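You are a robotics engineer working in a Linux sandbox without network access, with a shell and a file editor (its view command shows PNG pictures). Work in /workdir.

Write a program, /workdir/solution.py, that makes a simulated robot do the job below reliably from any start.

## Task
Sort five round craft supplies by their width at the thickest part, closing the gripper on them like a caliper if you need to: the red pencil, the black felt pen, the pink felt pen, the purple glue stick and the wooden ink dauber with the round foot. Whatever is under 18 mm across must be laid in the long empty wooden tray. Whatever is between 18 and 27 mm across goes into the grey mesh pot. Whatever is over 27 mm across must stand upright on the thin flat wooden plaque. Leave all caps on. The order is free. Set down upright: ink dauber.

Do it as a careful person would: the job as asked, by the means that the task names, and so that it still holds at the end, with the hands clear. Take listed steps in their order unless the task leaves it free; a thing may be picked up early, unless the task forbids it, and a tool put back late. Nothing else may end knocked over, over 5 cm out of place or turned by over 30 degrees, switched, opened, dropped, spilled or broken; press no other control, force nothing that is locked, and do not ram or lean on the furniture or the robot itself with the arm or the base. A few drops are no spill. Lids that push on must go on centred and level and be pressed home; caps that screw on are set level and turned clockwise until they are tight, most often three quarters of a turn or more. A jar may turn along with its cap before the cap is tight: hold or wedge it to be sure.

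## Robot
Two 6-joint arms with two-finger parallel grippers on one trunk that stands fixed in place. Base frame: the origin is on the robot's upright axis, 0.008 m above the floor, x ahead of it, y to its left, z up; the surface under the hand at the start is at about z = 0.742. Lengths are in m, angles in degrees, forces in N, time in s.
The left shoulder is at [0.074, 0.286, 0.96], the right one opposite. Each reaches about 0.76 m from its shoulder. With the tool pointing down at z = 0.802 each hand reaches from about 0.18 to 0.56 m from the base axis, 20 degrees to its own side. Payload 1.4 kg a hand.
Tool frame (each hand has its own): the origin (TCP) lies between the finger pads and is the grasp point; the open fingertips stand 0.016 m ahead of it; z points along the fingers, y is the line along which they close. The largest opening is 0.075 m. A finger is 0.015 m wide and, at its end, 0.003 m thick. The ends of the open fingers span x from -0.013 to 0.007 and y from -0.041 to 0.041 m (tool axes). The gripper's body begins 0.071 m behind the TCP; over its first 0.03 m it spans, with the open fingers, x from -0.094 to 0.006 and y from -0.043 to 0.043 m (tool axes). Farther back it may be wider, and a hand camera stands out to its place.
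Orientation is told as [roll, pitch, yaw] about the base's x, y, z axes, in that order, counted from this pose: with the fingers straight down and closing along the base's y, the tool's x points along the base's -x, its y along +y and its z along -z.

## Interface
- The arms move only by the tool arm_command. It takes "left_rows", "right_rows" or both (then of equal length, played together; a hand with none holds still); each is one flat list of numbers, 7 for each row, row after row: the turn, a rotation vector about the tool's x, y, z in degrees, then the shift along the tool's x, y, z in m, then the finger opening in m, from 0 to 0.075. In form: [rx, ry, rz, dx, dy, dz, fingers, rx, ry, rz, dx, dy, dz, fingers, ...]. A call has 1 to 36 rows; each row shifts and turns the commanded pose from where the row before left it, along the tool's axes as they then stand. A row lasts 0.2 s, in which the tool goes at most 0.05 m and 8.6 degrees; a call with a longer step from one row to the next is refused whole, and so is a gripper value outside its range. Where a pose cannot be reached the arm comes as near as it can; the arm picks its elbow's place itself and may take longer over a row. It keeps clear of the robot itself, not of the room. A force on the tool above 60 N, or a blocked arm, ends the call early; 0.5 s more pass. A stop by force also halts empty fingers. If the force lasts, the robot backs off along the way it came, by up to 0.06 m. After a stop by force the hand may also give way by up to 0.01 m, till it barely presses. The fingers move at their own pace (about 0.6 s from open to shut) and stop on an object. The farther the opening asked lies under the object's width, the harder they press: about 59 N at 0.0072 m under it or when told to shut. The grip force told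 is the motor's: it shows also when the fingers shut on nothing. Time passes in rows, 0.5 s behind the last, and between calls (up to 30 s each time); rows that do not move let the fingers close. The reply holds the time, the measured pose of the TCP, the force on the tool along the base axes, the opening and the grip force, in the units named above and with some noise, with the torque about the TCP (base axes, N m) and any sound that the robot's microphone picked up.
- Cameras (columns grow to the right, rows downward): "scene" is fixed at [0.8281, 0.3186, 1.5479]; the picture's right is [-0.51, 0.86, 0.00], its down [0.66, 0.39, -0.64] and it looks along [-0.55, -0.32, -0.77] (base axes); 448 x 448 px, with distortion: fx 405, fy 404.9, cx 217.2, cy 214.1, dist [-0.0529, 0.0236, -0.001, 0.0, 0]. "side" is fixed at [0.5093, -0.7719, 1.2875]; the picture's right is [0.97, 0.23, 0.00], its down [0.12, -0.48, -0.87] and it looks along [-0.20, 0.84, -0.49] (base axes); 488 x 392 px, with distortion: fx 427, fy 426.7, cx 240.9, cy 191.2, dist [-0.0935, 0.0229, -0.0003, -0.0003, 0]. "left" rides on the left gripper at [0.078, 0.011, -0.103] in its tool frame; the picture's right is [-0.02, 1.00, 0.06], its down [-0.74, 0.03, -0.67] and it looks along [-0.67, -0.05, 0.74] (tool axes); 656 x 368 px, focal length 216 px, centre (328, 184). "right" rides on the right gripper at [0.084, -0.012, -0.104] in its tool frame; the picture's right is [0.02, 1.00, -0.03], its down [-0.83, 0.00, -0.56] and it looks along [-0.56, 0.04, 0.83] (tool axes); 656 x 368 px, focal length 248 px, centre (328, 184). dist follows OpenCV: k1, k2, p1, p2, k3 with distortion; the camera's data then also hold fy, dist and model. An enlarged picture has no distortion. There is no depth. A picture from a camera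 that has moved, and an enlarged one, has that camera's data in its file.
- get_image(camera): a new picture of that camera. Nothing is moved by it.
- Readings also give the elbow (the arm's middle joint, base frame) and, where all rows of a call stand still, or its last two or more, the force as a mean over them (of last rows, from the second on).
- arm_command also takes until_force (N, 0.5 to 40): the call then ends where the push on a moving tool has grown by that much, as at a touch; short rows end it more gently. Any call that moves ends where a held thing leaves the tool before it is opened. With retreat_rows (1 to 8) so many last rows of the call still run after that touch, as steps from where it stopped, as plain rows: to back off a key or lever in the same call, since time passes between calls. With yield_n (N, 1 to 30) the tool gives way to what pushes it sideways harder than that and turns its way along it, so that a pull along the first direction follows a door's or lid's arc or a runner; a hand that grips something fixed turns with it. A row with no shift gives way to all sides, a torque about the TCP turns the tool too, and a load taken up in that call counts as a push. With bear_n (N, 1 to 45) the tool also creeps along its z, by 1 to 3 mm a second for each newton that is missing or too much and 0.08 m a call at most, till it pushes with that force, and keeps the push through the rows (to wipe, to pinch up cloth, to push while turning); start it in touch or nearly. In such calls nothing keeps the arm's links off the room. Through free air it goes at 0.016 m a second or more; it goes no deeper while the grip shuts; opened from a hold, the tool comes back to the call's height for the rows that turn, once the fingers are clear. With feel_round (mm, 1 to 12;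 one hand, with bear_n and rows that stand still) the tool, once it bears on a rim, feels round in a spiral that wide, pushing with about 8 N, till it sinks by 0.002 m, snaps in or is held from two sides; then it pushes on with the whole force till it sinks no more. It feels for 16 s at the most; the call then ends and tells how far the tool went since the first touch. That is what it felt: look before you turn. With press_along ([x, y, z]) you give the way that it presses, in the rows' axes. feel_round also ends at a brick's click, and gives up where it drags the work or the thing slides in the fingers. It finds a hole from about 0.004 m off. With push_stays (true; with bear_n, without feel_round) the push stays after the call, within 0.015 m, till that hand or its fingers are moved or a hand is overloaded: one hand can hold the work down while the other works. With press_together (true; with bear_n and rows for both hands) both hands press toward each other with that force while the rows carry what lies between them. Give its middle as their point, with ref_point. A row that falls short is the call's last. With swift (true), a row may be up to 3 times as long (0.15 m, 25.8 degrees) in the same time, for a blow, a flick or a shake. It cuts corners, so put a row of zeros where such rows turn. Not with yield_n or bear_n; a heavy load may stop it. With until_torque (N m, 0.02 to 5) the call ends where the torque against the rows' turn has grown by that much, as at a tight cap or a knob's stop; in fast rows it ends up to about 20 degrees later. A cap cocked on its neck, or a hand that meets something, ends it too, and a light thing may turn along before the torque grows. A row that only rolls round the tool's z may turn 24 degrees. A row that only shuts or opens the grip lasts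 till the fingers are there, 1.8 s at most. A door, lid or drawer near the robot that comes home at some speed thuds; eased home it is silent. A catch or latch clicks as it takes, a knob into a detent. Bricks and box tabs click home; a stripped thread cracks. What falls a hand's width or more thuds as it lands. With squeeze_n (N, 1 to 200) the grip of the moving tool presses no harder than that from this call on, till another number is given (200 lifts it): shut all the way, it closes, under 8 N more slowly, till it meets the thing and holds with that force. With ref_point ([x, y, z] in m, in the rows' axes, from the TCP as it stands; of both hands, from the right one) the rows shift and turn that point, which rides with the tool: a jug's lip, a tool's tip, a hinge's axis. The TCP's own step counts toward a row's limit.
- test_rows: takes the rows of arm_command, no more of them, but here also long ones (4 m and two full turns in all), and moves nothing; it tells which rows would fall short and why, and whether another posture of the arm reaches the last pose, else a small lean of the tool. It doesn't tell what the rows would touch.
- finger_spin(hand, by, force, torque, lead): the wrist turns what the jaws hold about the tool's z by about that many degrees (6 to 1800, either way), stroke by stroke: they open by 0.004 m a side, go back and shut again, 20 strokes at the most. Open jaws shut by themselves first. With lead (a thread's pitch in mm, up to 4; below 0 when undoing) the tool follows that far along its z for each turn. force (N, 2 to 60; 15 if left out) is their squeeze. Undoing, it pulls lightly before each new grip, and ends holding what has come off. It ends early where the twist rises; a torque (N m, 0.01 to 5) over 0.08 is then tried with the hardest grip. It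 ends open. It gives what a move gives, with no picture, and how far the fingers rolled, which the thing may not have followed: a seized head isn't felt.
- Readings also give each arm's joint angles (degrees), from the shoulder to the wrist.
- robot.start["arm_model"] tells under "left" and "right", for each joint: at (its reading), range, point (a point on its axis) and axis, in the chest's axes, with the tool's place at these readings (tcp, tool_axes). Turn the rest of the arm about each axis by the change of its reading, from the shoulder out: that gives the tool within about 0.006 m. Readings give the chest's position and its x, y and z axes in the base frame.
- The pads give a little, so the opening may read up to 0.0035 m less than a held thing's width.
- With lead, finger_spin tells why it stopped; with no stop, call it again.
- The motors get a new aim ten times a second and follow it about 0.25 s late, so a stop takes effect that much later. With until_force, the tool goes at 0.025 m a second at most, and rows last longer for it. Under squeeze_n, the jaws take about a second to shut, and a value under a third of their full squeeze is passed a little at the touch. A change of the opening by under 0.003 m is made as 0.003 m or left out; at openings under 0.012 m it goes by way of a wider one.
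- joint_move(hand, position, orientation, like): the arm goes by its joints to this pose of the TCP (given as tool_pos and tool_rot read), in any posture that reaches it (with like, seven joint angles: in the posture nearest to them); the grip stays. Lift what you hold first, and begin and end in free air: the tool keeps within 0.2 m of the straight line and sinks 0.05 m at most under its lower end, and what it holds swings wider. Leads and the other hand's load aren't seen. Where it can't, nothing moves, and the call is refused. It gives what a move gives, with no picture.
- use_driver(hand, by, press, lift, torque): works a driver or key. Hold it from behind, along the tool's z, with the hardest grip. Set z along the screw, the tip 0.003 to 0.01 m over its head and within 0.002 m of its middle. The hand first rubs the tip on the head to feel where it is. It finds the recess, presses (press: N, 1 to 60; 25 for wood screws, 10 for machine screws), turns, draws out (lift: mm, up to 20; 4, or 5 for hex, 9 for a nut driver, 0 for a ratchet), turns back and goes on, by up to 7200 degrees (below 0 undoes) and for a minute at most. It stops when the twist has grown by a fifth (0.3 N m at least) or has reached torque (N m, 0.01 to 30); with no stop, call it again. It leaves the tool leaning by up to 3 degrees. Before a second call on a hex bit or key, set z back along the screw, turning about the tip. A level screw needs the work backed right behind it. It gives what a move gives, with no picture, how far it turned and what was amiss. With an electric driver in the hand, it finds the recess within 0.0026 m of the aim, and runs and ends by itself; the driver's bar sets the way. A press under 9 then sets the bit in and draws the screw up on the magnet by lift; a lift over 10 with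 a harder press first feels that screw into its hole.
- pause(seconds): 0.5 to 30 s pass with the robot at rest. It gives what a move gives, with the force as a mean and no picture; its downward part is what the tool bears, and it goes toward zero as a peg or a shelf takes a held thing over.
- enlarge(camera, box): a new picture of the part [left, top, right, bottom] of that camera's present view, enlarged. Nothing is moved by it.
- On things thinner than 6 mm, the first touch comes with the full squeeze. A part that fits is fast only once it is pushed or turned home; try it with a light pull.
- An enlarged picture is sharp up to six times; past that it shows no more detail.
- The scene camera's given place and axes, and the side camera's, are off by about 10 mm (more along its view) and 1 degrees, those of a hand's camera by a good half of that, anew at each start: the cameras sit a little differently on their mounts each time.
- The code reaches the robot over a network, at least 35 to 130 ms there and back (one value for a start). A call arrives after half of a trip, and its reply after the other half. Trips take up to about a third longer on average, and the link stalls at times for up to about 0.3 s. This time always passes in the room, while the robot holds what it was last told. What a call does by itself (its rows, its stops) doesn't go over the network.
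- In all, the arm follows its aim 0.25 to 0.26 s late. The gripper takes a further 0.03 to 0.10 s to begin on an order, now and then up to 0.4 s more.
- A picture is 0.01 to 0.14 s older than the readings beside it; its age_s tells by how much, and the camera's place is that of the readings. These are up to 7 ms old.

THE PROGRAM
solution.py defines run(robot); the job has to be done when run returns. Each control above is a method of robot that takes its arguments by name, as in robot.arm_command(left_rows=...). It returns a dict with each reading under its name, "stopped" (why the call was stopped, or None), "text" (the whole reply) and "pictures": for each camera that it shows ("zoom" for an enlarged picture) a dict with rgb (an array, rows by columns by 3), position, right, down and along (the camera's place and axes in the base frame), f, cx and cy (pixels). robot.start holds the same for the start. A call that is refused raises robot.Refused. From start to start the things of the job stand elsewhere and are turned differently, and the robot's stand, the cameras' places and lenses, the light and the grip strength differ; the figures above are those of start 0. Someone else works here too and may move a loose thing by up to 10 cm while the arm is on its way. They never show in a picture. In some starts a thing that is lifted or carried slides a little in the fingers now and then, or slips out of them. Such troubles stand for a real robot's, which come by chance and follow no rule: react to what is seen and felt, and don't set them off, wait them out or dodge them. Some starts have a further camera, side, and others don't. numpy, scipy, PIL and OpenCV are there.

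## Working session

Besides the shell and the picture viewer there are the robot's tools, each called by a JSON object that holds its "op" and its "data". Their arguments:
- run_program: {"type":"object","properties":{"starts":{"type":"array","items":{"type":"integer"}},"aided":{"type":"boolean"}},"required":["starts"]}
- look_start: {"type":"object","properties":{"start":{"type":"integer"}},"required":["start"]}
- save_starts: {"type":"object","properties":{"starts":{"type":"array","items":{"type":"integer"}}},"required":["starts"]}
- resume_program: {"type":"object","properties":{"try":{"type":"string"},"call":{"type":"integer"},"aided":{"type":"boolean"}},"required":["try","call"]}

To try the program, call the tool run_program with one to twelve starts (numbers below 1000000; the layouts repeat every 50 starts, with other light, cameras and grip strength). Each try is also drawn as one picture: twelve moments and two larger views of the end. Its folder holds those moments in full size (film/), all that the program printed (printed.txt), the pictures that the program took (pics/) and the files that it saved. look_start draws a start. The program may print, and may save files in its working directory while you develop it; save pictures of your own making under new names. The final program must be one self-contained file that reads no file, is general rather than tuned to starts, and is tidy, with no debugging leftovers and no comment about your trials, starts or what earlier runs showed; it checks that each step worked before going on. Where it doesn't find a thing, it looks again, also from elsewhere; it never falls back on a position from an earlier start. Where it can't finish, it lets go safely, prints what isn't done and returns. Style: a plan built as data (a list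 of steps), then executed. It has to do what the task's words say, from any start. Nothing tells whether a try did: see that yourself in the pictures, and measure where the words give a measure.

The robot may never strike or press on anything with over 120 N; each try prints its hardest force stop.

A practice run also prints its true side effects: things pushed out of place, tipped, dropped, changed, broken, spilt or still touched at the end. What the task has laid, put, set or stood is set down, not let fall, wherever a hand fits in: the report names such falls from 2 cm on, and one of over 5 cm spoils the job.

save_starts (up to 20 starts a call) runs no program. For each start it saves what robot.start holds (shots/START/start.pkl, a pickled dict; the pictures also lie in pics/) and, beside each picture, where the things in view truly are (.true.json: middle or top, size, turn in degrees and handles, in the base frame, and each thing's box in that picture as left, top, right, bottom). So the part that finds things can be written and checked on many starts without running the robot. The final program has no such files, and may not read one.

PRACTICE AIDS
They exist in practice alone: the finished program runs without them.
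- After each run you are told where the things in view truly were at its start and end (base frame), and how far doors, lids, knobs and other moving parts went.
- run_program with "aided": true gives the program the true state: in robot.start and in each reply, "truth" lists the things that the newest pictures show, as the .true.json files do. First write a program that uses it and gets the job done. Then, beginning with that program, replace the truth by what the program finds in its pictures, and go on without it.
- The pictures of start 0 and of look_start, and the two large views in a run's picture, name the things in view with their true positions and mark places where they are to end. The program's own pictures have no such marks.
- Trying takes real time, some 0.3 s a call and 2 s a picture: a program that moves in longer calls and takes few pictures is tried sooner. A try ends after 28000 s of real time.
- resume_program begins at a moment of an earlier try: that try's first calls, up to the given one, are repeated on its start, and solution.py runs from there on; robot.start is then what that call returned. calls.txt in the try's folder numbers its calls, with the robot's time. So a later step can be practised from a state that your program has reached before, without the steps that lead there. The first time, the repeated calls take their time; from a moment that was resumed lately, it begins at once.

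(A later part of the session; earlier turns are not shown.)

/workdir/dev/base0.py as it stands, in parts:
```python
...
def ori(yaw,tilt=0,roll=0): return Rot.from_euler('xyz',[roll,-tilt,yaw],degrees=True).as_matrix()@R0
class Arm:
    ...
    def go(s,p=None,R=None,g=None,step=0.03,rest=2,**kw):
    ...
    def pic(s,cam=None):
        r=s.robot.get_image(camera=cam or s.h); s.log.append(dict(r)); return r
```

{"op": "run_program", "data": {"starts": [0,1,5], "aided": true}}

```text
start 0: the program ran to its end; ended at 58 s after 44 calls; force stops 0; side effects: none; picture: runs/003_start0/film.png
truly, at the start (base frame, m): black felt pen middle [0.345, 0.256, 0.748], turned -94.0 degrees; pencil tray top [0.398, 0.118, 0.744], turned -29.0 degrees; pink felt pen middle [0.313, -0.032, 0.748], turned -94.0 degrees; red pencil middle [0.352, -0.243, 0.745], turned -62.0 degrees; ink dauber middle [0.432, -0.226, 0.774], turned 50.0 degrees; plaque 2 face top [0.526, -0.219, 0.745], turned -55.0 degrees; glue stick middle [0.479, -0.121, 0.781], turned -104.0 degrees; pen pot top [0.59, -0.033, 0.745], turned -2.0 degrees; glue stick cap middle [0.479, -0.121, 0.817], turned -104.0 degrees; pink felt pen cap middle [0.262, -0.028, 0.748], turned -94.0 degrees; pencil tray middle [0.398, 0.118, 0.747], turned -29.0 degrees; black felt pen cap middle [0.294, 0.26, 0.748], turned -94.0 degrees; wooden plaque middle [0.526, -0.219, 0.743], turned -55.0 degrees; pen pot middle [0.59, -0.033, 0.787], turned -2.0 degrees; crumpled pink paper ball middle [0.524, -0.358, 0.755], turned -125.0 degrees
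truly, at the end (base frame, m): black felt pen middle [0.345, 0.256, 0.748], turned -94.0 degrees; pencil tray top [0.398, 0.118, 0.744], turned -29.0 degrees; pink felt pen middle [0.313, -0.032, 0.748], turned -94.0 degrees; red pencil middle [0.352, -0.243, 0.745], turned -62.0 degrees; ink dauber middle [0.432, -0.226, 0.774], turned 50.0 degrees; plaque 2 face top [0.526, -0.219, 0.745], turned -55.0 degrees; glue stick middle [0.479, -0.121, 0.781], turned -104.0 degrees; pen pot top [0.59, -0.033, 0.745], turned -2.0 degrees; black felt pen cap middle [0.294, 0.26, 0.748], turned -94.0 degrees; pencil tray middle [0.398, 0.118, 0.747], turned -29.0 degrees; crumpled pink paper ball middle [0.524, -0.358, 0.755], turned -125.0 degrees
truly, parts that move: sharpener crank turns from 0 (shut) to 360 (open) degrees: 0 at the start, 0 to 0 on the way, 0 at the end
 q [11.6, 6.9, 0.0, 109.0, 64.3, 90.4, 25.2] g 0.0751 None []
right t 20.4 cmd [ 0.33 -0.15  0.92] err mm [-21.9 -82.4  10. ] rot [ -0.1  -0.1 -13.6] F [3.0, 0.7, 0.2] q [19.7, 6.3, 0.0, 109.4, 64.3, 90.1, -26.7] g 0.0751 None []
right t 25.0 cmd [ 0.38 -0.1   0.92] err mm [-12.3 -93.7   8.8] rot [  0.    0.  -12.9] F [2.6, 0.3, 0.2] q [11.3, 13.0, 0.0, 101.7, 65.3, 90.0, 84.2] g 0.0751 None []
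right t 28.5 cmd [ 0.45 -0.15  0.95] err mm [ -27.3 -109.     6.7] rot [ -0.3   0.9 -13.7] F [2.5, 0.6, -1.0] q [6.5, 12.3, 0.0, 96.0, 52.6, 90.2, 0.2] g 0.0751 None []
right t 30.3 cmd [ 0.42 -0.25  0.92] err mm [-49.1 -97.7  11.9] rot [  0.1  -0.8 -13.3] F [-3.2, 0.3, -0.9] q [-8.1, 18.9, 0.0, 93.2, 67.1, 89.9, -4.8] g 0.0751 None []
right t 32.2 cmd [ 0.4 -0.2  1. ] err mm [-35.5 -97.3   7.1] rot [  0.2   0.4 -13.2] F [-0.9, -0.9, -1.6] q [-1.3, 17.4, 0.0, 78.3, 84.6, 89.8, 11.9] g 0.0751 None []
right t 34.1 cmd [ 0.3  -0.25  1.  ] err mm [-42.4 -71.5  10.7] rot [  0.2  -0.3 -13.3] F [3.4, 0.5, 1.5] q [-7.6, -6.4, 0.0, 103.6, 82.5, 89.9, 5.7] g 0.0751 None []
right t 36.1 cmd [ 0.3  -0.38  1.  ] err mm [-77.6 -66.8  10.5] rot [ -0.1   0.2 -13.3] F [-2.0, 2.7, -2.7] q [-37.3, -2.6, 0.0, 100.2, 82.5, 90.2, -23.9] g 0.0751 None []
left t 38.3 cmd [0.3 0.2 1. ] err mm [-1.   2.2 -0.6] rot [ 0.1  0.1 -0.3] F [-2.8, 2.0, -2.1] q [19.2, 6.2, 0.0, 93.7, 80.3, 90.1, 18.9] g 0.0751 None []
left t 40.0 cmd [0.4  0.1  0.98] err mm [-7.3  8.4  2.4] rot [-0.4 -0.7  1.6] F [-8.3, 4.0, -4.4] q [28.8, 36.4, 0.0, 55.8, 87.0, 90.0, 10.4] g 0.0751 None []
left t 42.0 cmd [0.3  0.   0.98] err mm [-4.8  5.6  0.8] rot [-0.4 -0.2  1.1] F [-1.2, 2.4, -1.0] q [50.0, 34.5, 0.0, 59.2, 85.8, 89.9, 11.1] g 0.0751 None []
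left t 44.3 cmd [0.3  0.1  0.92] err mm [-6.6  4.5 -2.5] rot [0.2 0.1 0.8] F [2.7, -2.6, 0.3] q [35.1, 16.2, 0.0, 100.3, 63.6, 90.1, 36.0] g 0.0751 None []
left t 48.0 cmd [0.35 0.1  0.92] err mm [-6.5  6.2  0.6] rot [-0.2 -0.5  1.8] F [0.3, 0.0, 0.0] q [39.9, 22.3, 0.0, 91.3, 65.9, 90.2, -48.3] g 0.0751 None []
left t 53.2 cmd [0.35 0.1  0.92] err mm [-6.5  4.9 -2.9] rot [0.1 0.2 0.7] F [3.9, -2.8, 0.2] q [27.4, 18.7, 0.0, 97.1, 64.3, 90.0, 78.1] g 0.0751 None []
left t 55.9 cmd [0.3 0.2 1. ] err mm [-9.7  4.2 -5. ] rot [0.3 0.5 1.5] F [0.6, -0.6, -3.0] q [19.1, 4.4, 0.0, 96.7, 79.4, 90.1, 20.6] g 0.0751 None []
left t 58.2 cmd [0.3  0.38 1.  ] err mm [-15.    4.3  -1.2] rot [ 0.5 -0.2  1.4] F [-3.1, -1.2, -3.1] q [-17.4, 2.0, 0.0, 98.2, 79.5, 90.4, -16.0] g 0.0751 None []

start 1: the program ran to its end; ended at 59 s after 44 calls; force stops 0; side effects: none; picture: runs/003_start1/film.png
truly, at the start (base frame, m): black felt pen middle [0.267, 0.263, 0.749], turned -90.0 degrees; pencil tray top [0.327, 0.156, 0.746], turned 12.0 degrees; pink felt pen middle [0.256, -0.027, 0.749], turned -90.0 degrees; red pencil middle [0.359, -0.127, 0.747], turned -118.0 degrees; ink dauber middle [0.427, -0.112, 0.776], turned -157.0 degrees; plaque 2 face top [0.516, -0.164, 0.747], turned -126.0 degrees; glue stick middle [0.456, -0.254, 0.785], turned -91.0 degrees; pen pot top [0.51, -0.009, 0.747], turned -95.0 degrees; glue stick cap middle [0.456, -0.254, 0.825], turned -91.0 degrees; black felt pen cap middle [0.217, 0.263, 0.749], turned -90.0 degrees; pencil tray middle [0.327, 0.156, 0.749], turned 12.0 degrees; pink felt pen cap middle [0.205, -0.027, 0.749], turned -90.0 degrees; wooden plaque middle [0.516, -0.164, 0.745], turned -126.0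 degrees; pen pot middle [0.51, -0.009, 0.792], turned -95.0 degrees; crumpled pink paper ball middle [0.547, -0.344, 0.757], turned -96.0 degrees; rubber stamp middle [0.608, -0.285, 0.78], turned -121.0 degrees
truly, at the end (base frame, m): black felt pen middle [0.267, 0.263, 0.749], turned -90.0 degrees; pencil tray top [0.327, 0.156, 0.746], turned 12.0 degrees; pink felt pen middle [0.256, -0.027, 0.749], turned -90.0 degrees; red pencil middle [0.359, -0.127, 0.747], turned -118.0 degrees; ink dauber middle [0.427, -0.112, 0.776], turned -157.0 degrees; plaque 2 face top [0.516, -0.164, 0.747], turned -126.0 degrees; glue stick middle [0.456, -0.254, 0.785], turned -91.0 degrees; pen pot top [0.51, -0.009, 0.747], turned -95.0 degrees; black felt pen cap middle [0.217, 0.263, 0.749], turned -90.0 degrees; glue stick cap middle [0.456, -0.254, 0.825], turned -91.0 degrees; pencil tray middle [0.327, 0.156, 0.749], turned 12.0 degrees; crumpled pink paper ball middle [0.547, -0.344, 0.757], turned -96.0 degrees; crumpled green paper ball middle [0.438, 0.688, 0.756], turned -44.0 degrees; lilac blossom paper middle [0.622, 0.401, 0.745], its own corners [[0.658, 0.476, 0.743], [0.658, 0.326, 0.743], [0.658, 0.326, 0.744], [0.658, 0.476, 0.744]], 51% lying open
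truly, parts that move: sharpener crank turns from 0 (shut) to 360 (open) degrees: 0 at the start, 0 to 0 on the way, 0 at the end
] q [12.9, 7.3, 0.0, 108.4, 64.6, 90.4, 25.2] g 0.0751 None []
right t 19.4 cmd [ 0.33 -0.15  0.92] err mm [-20.7 -75.   10.1] rot [  0.    0.  -12.8] F [2.8, 0.9, 0.5] q [21.0, 7.1, 0.0, 108.5, 64.4, 90.0, -26.2] g 0.0751 None []
right t 24.2 cmd [ 0.38 -0.1   0.92] err mm [-11.7 -86.3   8.3] rot [ -0.    0.1 -11.7] F [3.0, 1.1, -0.1] q [12.6, 13.8, 0.0, 100.9, 65.5, 90.0, 84.3] g 0.0751 None []
right t 27.7 cmd [ 0.45 -0.15  0.95] err mm [-24.5 -99.1   8.6] rot [ -0.1   0.2 -12.7] F [2.5, 1.9, -0.4] q [8.0, 12.6, 0.0, 95.3, 52.4, 90.3, 0.6] g 0.0751 None []
right t 29.7 cmd [ 0.42 -0.25  0.92] err mm [-44.4 -91.   12.5] rot [  0.1  -0.7 -12.5] F [-2.8, 0.7, 0.0] q [-6.9, 19.8, 0.0, 92.0, 67.5, 89.8, -4.4] g 0.0751 None []
right t 31.6 cmd [ 0.4 -0.2  1. ] err mm [-34.1 -90.2   5.5] rot [  0.2   0.7 -12.1] F [-0.2, -0.5, -1.7] q [0.0, 18.1, 0.0, 77.8, 84.8, 89.8, 12.1] g 0.0751 None []
right t 33.6 cmd [ 0.3  -0.25  1.  ] err mm [-42.6 -63.4   8.9] rot [  0.1   0.5 -12.3] F [1.9, 1.2, 1.3] q [-5.5, -6.0, 0.0, 103.8, 82.7, 89.9, 6.8] g 0.0751 None []
right t 35.8 cmd [ 0.3  -0.38  1.  ] err mm [-71.9 -62.5   9.2] rot [ -0.3   0.  -12.5] F [2.5, 1.3, -0.5] q [-35.5, -2.4, 0.0, 100.4, 82.0, 90.3, -23.0] g 0.0751 None []
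left t 38.0 cmd [0.3 0.2 1. ] err mm [-0.3  1.1  1. ] rot [-0.2 -0.1 -0.5] F [-4.1, 1.7, -2.0] q [19.2, 6.2, 0.0, 93.3, 80.4, 89.9, 18.7] g 0.0751 None []
left t 39.8 cmd [0.4  0.1  0.98] err mm [-7.5  8.5  3.2] rot [-0.5 -0.7  1.6] F [-8.2, 3.8, -2.7] q [28.8, 36.3, 0.0, 55.7, 87.1, 90.0, 10.4] g 0.0751 None []
left t 41.9 cmd [0.3  0.   0.98] err mm [-6.4  4.7  3.2] rot [-0.5 -0.3  1.2] F [-2.9, 5.0, -3.2] q [50.3, 34.4, 0.0, 58.9, 86.1, 89.9, 11.5] g 0.0751 None []
left t 44.3 cmd [0.3  0.1  0.92] err mm [-8.3  7.1 -1. ] rot [0.3 0.3 1. ] F [3.0, -1.9, 0.5] q [34.9, 15.8, 0.0, 100.6, 64.1, 90.0, 35.9] g 0.0751 None []
left t 48.0 cmd [0.35 0.1  0.92] err mm [-6.5  7.9  0.8] rot [-0.2 -0.4  1.9] F [0.2, -0.6, 0.0] q [39.7, 22.2, 0.0, 91.4, 66.0, 90.1, -48.4] g 0.0751 None []
left t 53.4 cmd [0.35 0.1  0.92] err mm [-8.7  5.8 -1.2] rot [0.1 0.2 0.9] F [3.5, -1.8, 0.0] q [27.4, 18.2, 0.0, 97.4, 64.6, 90.0, 78.3] g 0.0751 None []
left t 56.2 cmd [0.3 0.2 1. ] err mm [-11.2   3.5  -3.8] rot [0.2 0.3 1.3] F [-0.1, 0.0, -2.6] q [19.4, 4.0, 0.0, 96.8, 79.5, 90.1, 20.7] g 0.0751 None []
left t 58.5 cmd [0.3  0.38 1.  ] err mm [-16.9   4.9  -0.1] rot [ 0.5 -0.3  1.5] F [-2.0, -1.7, -1.3] q [-17.6, 1.6, 0.0, 98.4, 79.6, 90.4, -16.2] g 0.0751 None []

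start 5: the program ran to its end; ended at 58 s after 44 calls; force stops 0; side effects: none; picture: runs/003_start5/film.png
truly, at the start (base frame, m): black felt pen middle [0.265, 0.244, 0.747], turned -94.0 degrees; pencil tray top [0.319, 0.085, 0.744], turned 178.0 degrees; pink felt pen middle [0.234, -0.044, 0.747], turned -94.0 degrees; red pencil middle [0.318, -0.183, 0.744], turned -9.0 degrees; ink dauber middle [0.3, -0.336, 0.773], turned -30.0 degrees; plaque 2 face top [0.468, -0.223, 0.745], turned 148.0 degrees; glue stick middle [0.397, -0.139, 0.778], turned -101.0 degrees; pen pot top [0.517, -0.029, 0.745], turned -101.0 degrees; glue stick cap middle [0.397, -0.139, 0.812], turned -101.0 degrees; black felt pen cap middle [0.214, 0.248, 0.747], turned -94.0 degrees; wooden plaque middle [0.468, -0.223, 0.743], turned 148.0 degrees; pencil tray middle [0.319, 0.085, 0.747], turned 178.0 degrees; crumpled pink paper ball middle [0.48, -0.393, 0.753], turned -38.0 degrees; rubber stamp middle [0.551, -0.274, 0.778], turned -114.0 degrees; pink felt pen cap middle [0.184, -0.041, 0.747], turned -94.0 degrees; pen pot middle [0.517, -0.029, 0.788], turned -101.0 degrees
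truly, at the end (base frame, m): black felt pen middle [0.265, 0.244, 0.747], turned -94.0 degrees; pencil tray top [0.319, 0.085, 0.744], turned 178.0 degrees; pink felt pen middle [0.234, -0.044, 0.747], turned -94.0 degrees; red pencil middle [0.318, -0.183, 0.744], turned -9.0 degrees; ink dauber middle [0.3, -0.336, 0.773], turned -30.0 degrees; plaque 2 face top [0.468, -0.223, 0.745], turned 148.0 degrees; glue stick middle [0.397, -0.139, 0.778], turned -101.0 degrees; pen pot top [0.517, -0.029, 0.745], turned -101.0 degrees; black felt pen cap middle [0.214, 0.248, 0.747], turned -94.0 degrees; crumpled pink paper ball middle [0.48, -0.393, 0.753], turned -38.0 degrees; pencil tray middle [0.319, 0.085, 0.747], turned 178.0 degrees; glue stick cap middle [0.397, -0.139, 0.812], turned -101.0 degrees; lilac blossom paper middle [0.628, 0.359, 0.742], its own corners [[0.669, 0.432, 0.741], [0.658, 0.282, 0.741], [0.658, 0.282, 0.741], [0.669, 0.432, 0.741]], 51% lying open; wooden plaque middle [0.468, -0.223, 0.743], turned 148.0 degrees; rubber stamp middle [0.551, -0.274, 0.778], turned -114.0 degrees; cotton swab middle [0.628, 0.568, 0.779], turned -93.0 degrees
truly, parts that move: ink pad lid turns from 0 (shut) to 120 (open) degrees: -0 at the start, -0 to -0 on the way, -0 at the end; sharpener crank turns from 0 (shut) to 360 (open) degrees: 0 at the start, 0 to 0 on the way, 0 at the end
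8] q [12.8, 7.1, 0.0, 108.6, 64.1, 90.5, 25.3] g 0.0749 None []
right t 18.8 cmd [ 0.33 -0.15  0.92] err mm [-19.4 -75.2   8.6] rot [ -0.1  -0.  -13. ] F [2.4, 2.0, -0.1] q [20.9, 7.3, 0.0, 108.5, 64.1, 90.1, -26.1] g 0.0749 None []
right t 23.5 cmd [ 0.38 -0.1   0.92] err mm [-11.  -85.7   8.9] rot [  0.   -0.1 -11.8] F [3.4, 0.7, 0.8] q [12.6, 13.7, 0.0, 100.8, 65.3, 90.0, 84.4] g 0.0749 None []
right t 27.1 cmd [ 0.45 -0.15  0.95] err mm [ -24.3 -100.3    8. ] rot [ -0.2   0.1 -12.5] F [2.2, 0.1, 0.0] q [7.8, 12.6, 0.0, 95.4, 52.2, 90.3, 0.3] g 0.0749 None []
right t 29.0 cmd [ 0.42 -0.25  0.92] err mm [-45.7 -90.5  11.8] rot [  0.   -0.5 -12.5] F [-2.4, 0.8, -0.7] q [-6.8, 19.7, 0.0, 92.3, 67.5, 90.0, -4.3] g 0.0749 None []
right t 31.0 cmd [ 0.4 -0.2  1. ] err mm [-33.9 -89.7   5.3] rot [  0.1   0.4 -12.1] F [-0.2, -1.2, -1.7] q [0.1, 17.8, 0.0, 78.2, 84.3, 89.8, 12.1] g 0.0749 None []
right t 32.9 cmd [ 0.3  -0.25  1.  ] err mm [-38.4 -65.4  10.3] rot [  0.   -0.9 -12.5] F [3.0, 0.8, 1.9] q [-5.8, -6.2, 0.0, 103.4, 81.9, 90.0, 6.7] g 0.0749 None []
right t 35.1 cmd [ 0.3  -0.38  1.  ] err mm [-73.3 -61.9   9. ] rot [ -0.4   0.1 -12.5] F [-2.1, 1.0, -2.2] q [-35.6, -2.7, 0.0, 100.7, 82.0, 90.4, -23.0] g 0.0749 None []
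left t 37.3 cmd [0.3 0.2 1. ] err mm [-1.8  0.1 -0.1] rot [-0.1 -0.2 -0.1] F [-2.9, 2.0, -1.1] q [19.5, 5.8, 0.0, 93.9, 80.1, 89.9, 19.4] g 0.0749 None []
left t 39.0 cmd [0.4  0.1  0.98] err mm [-6.4  6.6  1.9] rot [-0.4 -0.7  1.6] F [-2.2, 2.1, -1.1] q [28.9, 36.9, 0.0, 55.1, 87.2, 90.0, 10.5] g 0.0749 None []
left t 41.2 cmd [0.3  0.   0.98] err mm [-6.3  5.1 -3.8] rot [0.1 0.3 1.1] F [-2.5, 2.0, -2.4] q [50.2, 34.9, 0.0, 59.7, 85.6, 89.8, 11.3] g 0.0749 None []
left t 43.5 cmd [0.3  0.1  0.92] err mm [-5.9  3.9 -2.2] rot [-0.   0.1  0.7] F [3.1, -3.0, 0.5] q [35.1, 16.4, 0.0, 100.0, 63.8, 89.9, 35.8] g 0.0749 None []
left t 47.5 cmd [0.35 0.1  0.92] err mm [-5.4  6.4  0. ] rot [-0.3 -0.2  2. ] F [0.5, 0.5, 0.2] q [39.7, 22.6, 0.0, 90.9, 66.1, 89.9, -48.4] g 0.0749 None []
left t 52.8 cmd [0.35 0.1  0.92] err mm [-6.5  4.1 -2.4] rot [0.1 0.2 0.5] F [3.1, -2.5, 0.2] q [27.4, 18.8, 0.0, 96.9, 64.5, 89.9, 78.0] g 0.0749 None []
left t 55.5 cmd [0.3 0.2 1. ] err mm [-10.    3.4  -4.4] rot [0.2 0.7 1.3] F [-0.4, -0.1, -1.8] q [19.2, 4.6, 0.0, 96.3, 79.8, 89.9, 20.5] g 0.0749 None []
left t 57.9 cmd [0.3  0.38 1.  ] err mm [-14.7   3.6  -1. ] rot [0.3 0.  1.3] F [0.1, -0.2, 0.1] q [-17.3, 2.2, 0.0, 98.0, 79.7, 90.3, -16.0] g 0.0749 None []
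```

```bash
cd /workdir; ls runs/003_start0 runs/003_start0/pics | head -30 | tr '\n' ' '; head -c 6500 runs/003_start0/printed.txt; head -5 runs/003_start0/calls.txt | cut -c1-300
```

```text
runs/003_start0: calls.txt film film.png log.pkl pics printed.txt solution.py  runs/003_start0/pics: 000_left.json 000_left.png 000_right.json 000_right.png 000_scene.json 000_scene.png 000_side.json 000_side.png 004_scene.json 004_scene.png 005_zoom.json 005_zoom.png 007_right.json 007_right.png 009_right.json 009_right.png 012_right.json 012_right.png 014_right.json 014_right.png /workdir/runs/003_start0 ['.link', 'solution.py', 'printed.txt', 'pics'] 2
left t 3.3 cmd [0.3  0.38 1.  ] err mm [-2.6  0.4 -0.7] rot [0.5 0.5 0.2] F [-3.9, -1.7, -3.6] q [-15.6, 4.8, 0.0, 95.2, 80.3, 90.7, -15.4] g 0.0751 None []
right t 5.8 cmd [ 0.3  -0.38  1.  ] err mm [-4.  -0.3  0.2] rot [-0.3  0.5 -0.1] F [-2.4, 0.7, -1.8] q [-15.8, 4.6, 0.0, 95.3, 80.5, 90.4, -15.7] g 0.0751 None []
time_s: 5.8
left_tool_pos: [0.2974, 0.3804, 0.9993]
left_tool_rot: [0.5, 0.5, 0.2]
left_force: [-2.7, -2.0, -2.5]
left_mean force: [-3.26, -1.49, -2.0]
left_torque: [0.07, 0.03, 0.03]
left_grip_width: 0.0751
left_grasp_force: 0.0
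left_joint angles: [-15.6, 4.8, 0.0, 95.3, 80.2, 90.6, -15.4]
left_elbow: [0.1012, 0.3109, 1.2229]
right_tool_pos: [0.296, -0.3803, 1.0002]
right_tool_rot: [-0.3, 0.5, -0.1]
right_force: [-2.4, 0.7, -1.8]
right_mean force: [-4.27, 1.17, -2.44]
right_torque: [-0.03, 0.02, -0.01]
right_grip_width: 0.0751
right_grasp_force: 0.0
right_joint angles: [-15.8, 4.6, 0.0, 95.3, 80.5, 90.4, -15.7]
right_elbow: [0.1, -0.3111, 1.223]
right joints allow a turn about the tool's z of: [140.0, -100.0]
chest position: [0.0001, 0.0001, 0.96]
chest axes: [[1.0, 0.0, 0.0], [0.0, 1.0, 0.0], [0.0, 0.0, 1.0]]
['stopped', 'text', 'time_s', 'left_tool_pos', 'left_tool_rot', 'left_force', 'left_mean force', 'left_torque', 'left_grip_width', 'left_grasp_force', 'left_joint angles', 'left_elbow', 'right_tool_pos', 'right_tool_rot', 'right_force', 'right_mean force', 'right_torque', 'right_grip_width', 'right_grasp_force', 'right_joint angles', 'right_elbow', "right joints allow a turn about the tool's z of", 'chest position', 'chest axes', 'truth', 'pictures']
taken
['stopped', 'text', 'taken', 'truth', 'pictures']
1.46 times; it has an f, cx and cy of its own {'position': array([0.8281, 0.3186, 1.5479]), 'right': array([-0.5097,  0.8603,  0.    ]), 'down': array([ 0.6629,  0.3928, -0.6373]), 'along': array([-0.5483, -0.3249, -0.7706]), 'f': 590.4, 'cx': 324.9, 'cy': 96.0, 'age_s': 0.027, 'rgb': (448, 448, 3)}
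right t 8.0 cmd [ 0.3  -0.25  1.  ] err mm [-3.1 -1.8 -0.1] rot [-0.   0.2  0.3] F [-2.3, -0.9, -1.4] q [9.8, 3.1, 0.0, 97.0, 80.1, 89.9, 9.5] g 0.0751 None []
right t 9.8 cmd [ 0.4 -0.2  1. ] err mm [-0.6 -2.6  0.8] rot [ 0.3 -0.5  0.1] F [-5.0, -1.9, -2.7] q [14.2, 28.5, 0.0, 64.0, 87.0, 89.9, 14.1] g 0.0751 None []
right t 11.1 cmd [ 0.4  -0.05  0.98] err mm [  -0.9 -100.9   13.7] rot [  0.5  -0.4 -13.2] F [-5.2, -2.5, -1.7] q [21.8, 33.0, 0.0, 58.6, 87.8, 89.7, 15.0] g 0.0751 None []
right t 13.0 cmd [0.3  0.   0.98] err mm [ 13.6 -77.9   9.1] rot [ -0.2   0.2 -13.6] F [3.6, 3.2, 2.1] q [39.5, 24.7, 0.0, 72.3, 83.2, 90.0, 13.1] g 0.0751 None []
right t 15.2 cmd [0.3  0.   0.92] err mm [ 12.5 -76.7   9.3] rot [ -0.1   0.1 -13. ] F [3.8, 2.9, 1.3] q [35.9, 21.2, 0.0, 90.9, 68.1, 90.0, 48.9] g 0.0751 None []
right t 17.5 cmd [ 0.33 -0.15  0.92] err mm [-21.2 -80.9   8.8] rot [ -0.5   0.1 -13.6] F [3.8, 1.5, 1.3] q [11.6, 6.9, 0.0, 109.0, 64.3, 90.4, 25.2] g 0.0751 None []
right t 20.4 cmd [ 0.33 -0.15  0.92] err mm [-21.9 -82.4  10. ] rot [ -0.1  -0.1 -13.6] F [3.0, 0.7, 0.2] q [19.7, 6.3, 0.0, 109.4, 64.3, 90.1, -26.7] g 0.0751 None []
right t 25.0 cmd [ 0.38 -0.1   0.92] err mm [-12.3 -93.7   8.8] rot [  0.    0.  -12.9] F [2.6, 0.3, 0.2] q [11.3, 13.0, 0.0, 101.7, 65.3, 90.0, 84.2] g 0.0751 None []
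right t 28.5 cmd [ 0.45 -0.15  0.95] err mm [ -27.3 -109.     6.7] rot [ -0.3   0.9 -13.7] F [2.5, 0.6, -1.0] q [6.5, 12.3, 0.0, 96.0, 52.6, 90.2, 0.2] g 0.0751 None []
right t 30.3 cmd [ 0.42 -0.25  0.92] err mm [-49.1 -97.7  11.9] rot [  0.1  -0.8 -13.3] F [-3.2, 0.3, -0.9] q [-8.1, 18.9, 0.0, 93.2, 67.1, 89.9, -4.8] g 0.0751 None []
right t 32.2 cmd [ 0.4 -0.2  1. ] err mm [-35.5 -97.3   7.1] rot [  0.2   0.4 -13.2] F [-0.9, -0.9, -1.6] q [-1.3, 17.4, 0.0, 78.3, 84.6, 89.8, 11.9] g 0.0751 None []
right t 34.1 cmd [ 0.3  -0.25  1.  ] err mm [-42.4 -71.5  10.7] rot [  0.2  -0.3 -13.3] F [3.4, 0.5, 1.5] q [-7.6, -6.4, 0.0, 103.6, 82.5, 89.9, 5.7] g 0.0751 None []
right t 36.1 cmd [ 0.3  -0.38  1.  ] err mm [-77.6 -66.8  10.5] rot [ -0.1   0.2 -13.3] F [-2.0, 2.7, -2.7] q [-37.3, -2.6, 0.0, 100.2, 82.5, 90.2, -23.9] g 0.0751 None []
left t 38.3 cmd [0.3 0.2 1. ] err mm [-1.   2.2 -0.6] rot [ 0.1  0.1 -0.3] F [-2.8, 2.0, -2.1] q [19.2, 6.2, 0.0, 93.7, 80.3, 90.1, 18.9] g 0.0751 None []
left t 40.0 cmd [0.4  0.1  0.98] err mm [-7.3  8.4  2.4] rot [-0.4 -0.7  1.6] F [-8.3, 4.0, -4.4] q [28.8, 36.4, 0.0, 55.8, 87.0, 90.0, 10.4] g 0.0751 None []
left t 42.0 cmd [0.3  0.   0.98] err mm [-4.8  5.6  0.8] rot [-0.4 -0.2  1.1] F [-1.2, 2.4, -1.0] q [50.0, 34.5, 0.0, 59.2, 85.8, 89.9, 11.1] g 0.0751 None []
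left t 44.3 cmd [0.3  0.1  0.92] err mm [-6.6  4.5 -2.5] rot [0.2 0.1 0.8] F [2.7, -2.6, 0.3] q [35.1, 16.2, 0.0, 100.3, 63.6, 90.1, 36.0] g 0.0751 None []
left t 48.0 cmd [0.35 0.1  0.92] err mm [-6.5  6.2  0.6] rot [-0.2 -0.5  1.8] F [0.3, 0.0, 0.0] q [39.9, 22.3, 0.0, 91.3, 65.9, 90.2, -48.3] g 0.0751 None []
left t 53.2 cmd [0.35 0.1  0.92] err mm [-6.5  4.9 -2.9] rot [0.1 0.2 0.7] F [3.9, -2.8, 0.2] q [27.4, 18.7, 0.0, 97.1, 64.3, 90.0, 78.1] g 0.0751 None []
left t 55.9 cmd [0.3 0.2 1. ] err mm [-9.7  4.2 -5. ] rot [0.3 0.5 1.5] F [0.6, -0.6, -3.0] q [19.1, 4.4, 0.0, 96.7, 79.4, 90.1, 20.6] g 0.0751 None []
left t 58.2 cmd [0.3  0.38 1.  ] err mm [-15.    4.3  -1.2] rot [ 0.5 -0.2  1.4] F [-3.1, -1.2, -3.1] q [-17.4, 2.0, 0.0, 98.2, 79.5, 90.4, -16.0] g 0.0751 None []
1 3.3 s arm_command
2 5.8 s arm_command
3 5.9 s get_image
4 6.0 s enlarge
5 8.0 s arm_command
```

```bash
cd /workdir; cat dev/base0.py > solution.py; cat >> solution.py <<'E'
def proj(c,P):
    d=np.array(P)-c['position']; z=d@c['along']
    return np.array([c['cx']+c['f']*(d@c['right'])/z,c['cy']+c['f']*(d@c['down'])/z])
def run(robot):
    import sys
    sys.stdout=open('out.txt','w')
    log=[dict(robot.start)]
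    L=Arm(robot,'left',log);R=Arm(robot,'right',log)
    T={t['name']:t for t in robot.start['truth'] if 'centre' in t} if isinstance(robot.start['truth'],list) else None
    def zoom(cam,P,half):
        c=robot.start['pictures'][cam]; u=proj(c,P); h=half*c['f']/np.linalg.norm(c['position']-np.array(P))
        H,W=c['rgb'].shape[:2]
        b=[int(max(0,u[0]-h)),int(max(0,u[1]-h)),int(min(W,u[0]+h)),int(min(H,u[1]+h))]
        r=robot.enlarge(camera=cam,box=b); log.append(dict(r)); print(cam,b,r['text'],r['pictures']['zoom']['rgb'].shape)
    L.go([0.3,0.38,1.0],ori(0,0)); r=R.go([0.2,-0.45,1.0],ori(-40,0))
    for n,h in [('ink dauber',.05),('glue stick',.06),('pen pot',.08),('wooden plaque',.07),('pencil tray',.13),('pink felt pen',.09)]:
        for cam in ['scene','side']: zoom(cam,T[n]['centre'],h)
    for yaw,g in [(13,0.075),(103,0.075),(103,0.024),(103,0.0),(-77,0.024)]:
        R.go([0.36,-0.2,0.97],ori(yaw,0),g=g,rest=5)
        zoom('side',[0.36,-0.2,1.04],0.14); zoom('scene',[0.36,-0.2,1.04],0.14); R.pic()
    r=robot.enlarge(camera='right',box=[228,84,428,284]); log.append(dict(r)); print(r['text'],r['pictures']['zoom']['rgb'].shape)
    r=robot.enlarge(camera='right',box=[164,92,492,276]); log.append(dict(r)); print(r['text'],r['pictures']['zoom']['rgb'].shape)
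    R.go([0.36,-0.2,0.97],ori(0,0))
    r=robot.test_rows(right_rows=[0,0,0,-0.2,0,0,0.03]); print(r['text'])
    r=R.go([0.56,-0.2,0.97],ori(0,0)); print(r['text'])
    pickle.dump(log,open('log.pkl','wb')); sys.stdout.flush()
E
```

```text
(no output)
```

{"op": "run_program", "data": {"starts": [0], "aided": true}}

```text
start 0: the program ran to its end; ended at 32 s after 39 calls; force stops 0; side effects: none; picture: runs/004_start0/film.png
truly, at the start (base frame, m): black felt pen middle [0.345, 0.256, 0.748], turned -94.0 degrees; pencil tray top [0.398, 0.118, 0.744], turned -29.0 degrees; pink felt pen middle [0.313, -0.032, 0.748], turned -94.0 degrees; red pencil middle [0.352, -0.243, 0.745], turned -62.0 degrees; ink dauber middle [0.432, -0.226, 0.774], turned 50.0 degrees; plaque 2 face top [0.526, -0.219, 0.745], turned -55.0 degrees; glue stick middle [0.479, -0.121, 0.781], turned -104.0 degrees; pen pot top [0.59, -0.033, 0.745], turned -2.0 degrees; glue stick cap middle [0.479, -0.121, 0.817], turned -104.0 degrees; pink felt pen cap middle [0.262, -0.028, 0.748], turned -94.0 degrees; pencil tray middle [0.398, 0.118, 0.747], turned -29.0 degrees; black felt pen cap middle [0.294, 0.26, 0.748], turned -94.0 degrees; wooden plaque middle [0.526, -0.219, 0.743], turned -55.0 degrees; pen pot middle [0.59, -0.033, 0.787], turned -2.0 degrees; crumpled pink paper ball middle [0.524, -0.358, 0.755], turned -125.0 degrees
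truly, at the end (base frame, m): black felt pen middle [0.345, 0.256, 0.748], turned -94.0 degrees; pencil tray top [0.398, 0.118, 0.744], turned -29.0 degrees; pink felt pen middle [0.313, -0.032, 0.748], turned -94.0 degrees; red pencil middle [0.352, -0.243, 0.745], turned -62.0 degrees; ink dauber middle [0.432, -0.226, 0.774], turned 50.0 degrees; plaque 2 face top [0.526, -0.219, 0.745], turned -55.0 degrees; glue stick middle [0.479, -0.121, 0.781], turned -104.0 degrees; pen pot top [0.59, -0.033, 0.745], turned -2.0 degrees; glue stick cap middle [0.479, -0.121, 0.817], turned -104.0 degrees; wooden plaque middle [0.526, -0.219, 0.743], turned -55.0 degrees; black felt pen cap middle [0.294, 0.26, 0.748], turned -94.0 degrees; crumpled pink paper ball middle [0.524, -0.358, 0.755], turned -125.0 degrees; pen pot middle [0.59, -0.033, 0.787], turned -2.0 degrees; pink felt pen cap middle [0.262, -0.028, 0.748], turned -94.0 degrees; rubber stamp middle [0.702, -0.271, 0.778], turned -104.0 degrees; ink pad lid middle [0.739, -0.164, 0.757], turned to -0.0 degrees (shut 0.0, open 120.0)
truly, parts that move: ink pad lid turns from 0 (shut) to 120 (open) degrees: -0 at the start, -0 to -0 on the way, -0 at the end
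```

```bash
cd /workdir; grep -v "^left_\|^chest" runs/004_start0/out.txt | cut -c1-330 | tail -24; python3 - <<'E'
import pickle,numpy as np,cv2
log=pickle.load(open('runs/004_start0/log.pkl','rb'))
Z=[l['pictures']['zoom']['rgb'] for l in log if 'zoom' in l['pictures']]
def mont(ims,nc,name,sc=1):
    H=max(i.shape[0] for i in ims);W=max(i.shape[1] for i in ims)
    M=np.zeros((H*((len(ims)+nc-1)//nc),W*nc,3),np.uint8)
    for k,i in enumerate(ims): M[k//nc*H:k//nc*H+i.shape[0],k%nc*W:k%nc*W+i.shape[1]]=i[:,:,::-1]
    cv2.imwrite(name,cv2.resize(M,None,fx=sc,fy=sc,interpolation=cv2.INTER_AREA))
mont(Z[:12],4,'dev/a.png',0.8); mont(Z[12:22],4,'dev/b.png')
E
```

```text
side [139, 45, 326, 232] 2.07 times; it has an f, cx and cy of its own (392, 488, 3)
scene [48, 54, 179, 185] 3.36 times; it has an f, cx and cy of its own (448, 448, 3)
right t 19.8 cmd [ 0.36 -0.2   0.97] err mm [ 0.2 -0.8 -1.7] rot [-0.1  0.5 -0.4] F [2.6, 1.0, 1.2] q [26.0, 11.7, 0.0, 94.3, 74.5, 89.9, -76.6] g 0.0 None []
side [139, 45, 326, 232] 2.07 times; it has an f, cx and cy of its own (392, 488, 3)
scene [48, 54, 179, 185] 3.36 times; it has an f, cx and cy of its own (448, 448, 3)
right t 26.8 cmd [ 0.36 -0.2   0.97] err mm [ 0.3  0.2 -1.7] rot [-0.1  0.5  0.7] F [4.0, 0.8, 1.1] q [10.5, 10.1, 0.0, 96.2, 74.2, 90.0, 86.8] g 0.024 None []
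side [139, 45, 326, 232] 2.07 times; it has an f, cx and cy of its own (392, 488, 3)
scene [48, 54, 179, 185] 3.36 times; it has an f, cx and cy of its own (448, 448, 3)
1.84 times; it has an f, cx and cy of its own (368, 656, 3)
2.00 times; it has an f, cx and cy of its own (368, 656, 3)
right t 30.4 cmd [ 0.36 -0.2   0.97] err mm [-2.  -1.9  1. ] rot [ 0.1 -0.2 -0.6] F [-4.0, -2.6, -1.4] q [15.9, 18.3, 0.0, 85.4, 76.2, 90.0, 16.5] g 0.024 None []
right hand would fall short: row 1 (row 1: joint 4 at its end (1 is at the shoulder); short by 0.111 m and 0.0 degrees; no clear posture reaches the last pose from here; it does with the tool turned by [21.0, -21.0, 0.0] degrees about the base axes)
right t 31.9 cmd [ 0.56 -0.2   0.97] err mm [-113.9    1.4    1.6] rot [ 0.1 -0.6  0.2] F [-6.9, -1.2, -3.5] q [13.3, 41.0, 0.0, 50.6, 87.8, 90.1, 13.1] g 0.024 None []
time_s: 31.9
right_tool_pos: [0.4461, -0.1986, 0.9716]
right_tool_rot: [0.1, -0.6, 0.2]
right_force: [-6.9, -1.2, -3.5]
right_torque: [0.0, -0.08, -0.04]
right_grip_width: 0.024
right_grasp_force: 0.0
right_joint angles: [13.3, 41.0, 0.0, 50.6, 87.8, 90.1, 13.1]
right_elbow: [0.248, -0.2548, 1.159]
right hand out of reach, approached as far as the arm can: row 4 (row 4: joint 4 at its end (1 is at the shoulder); short by 0.027 m and 0.0 degrees)
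right joints allow a turn about the tool's z of: [100.0, -130.0]
```

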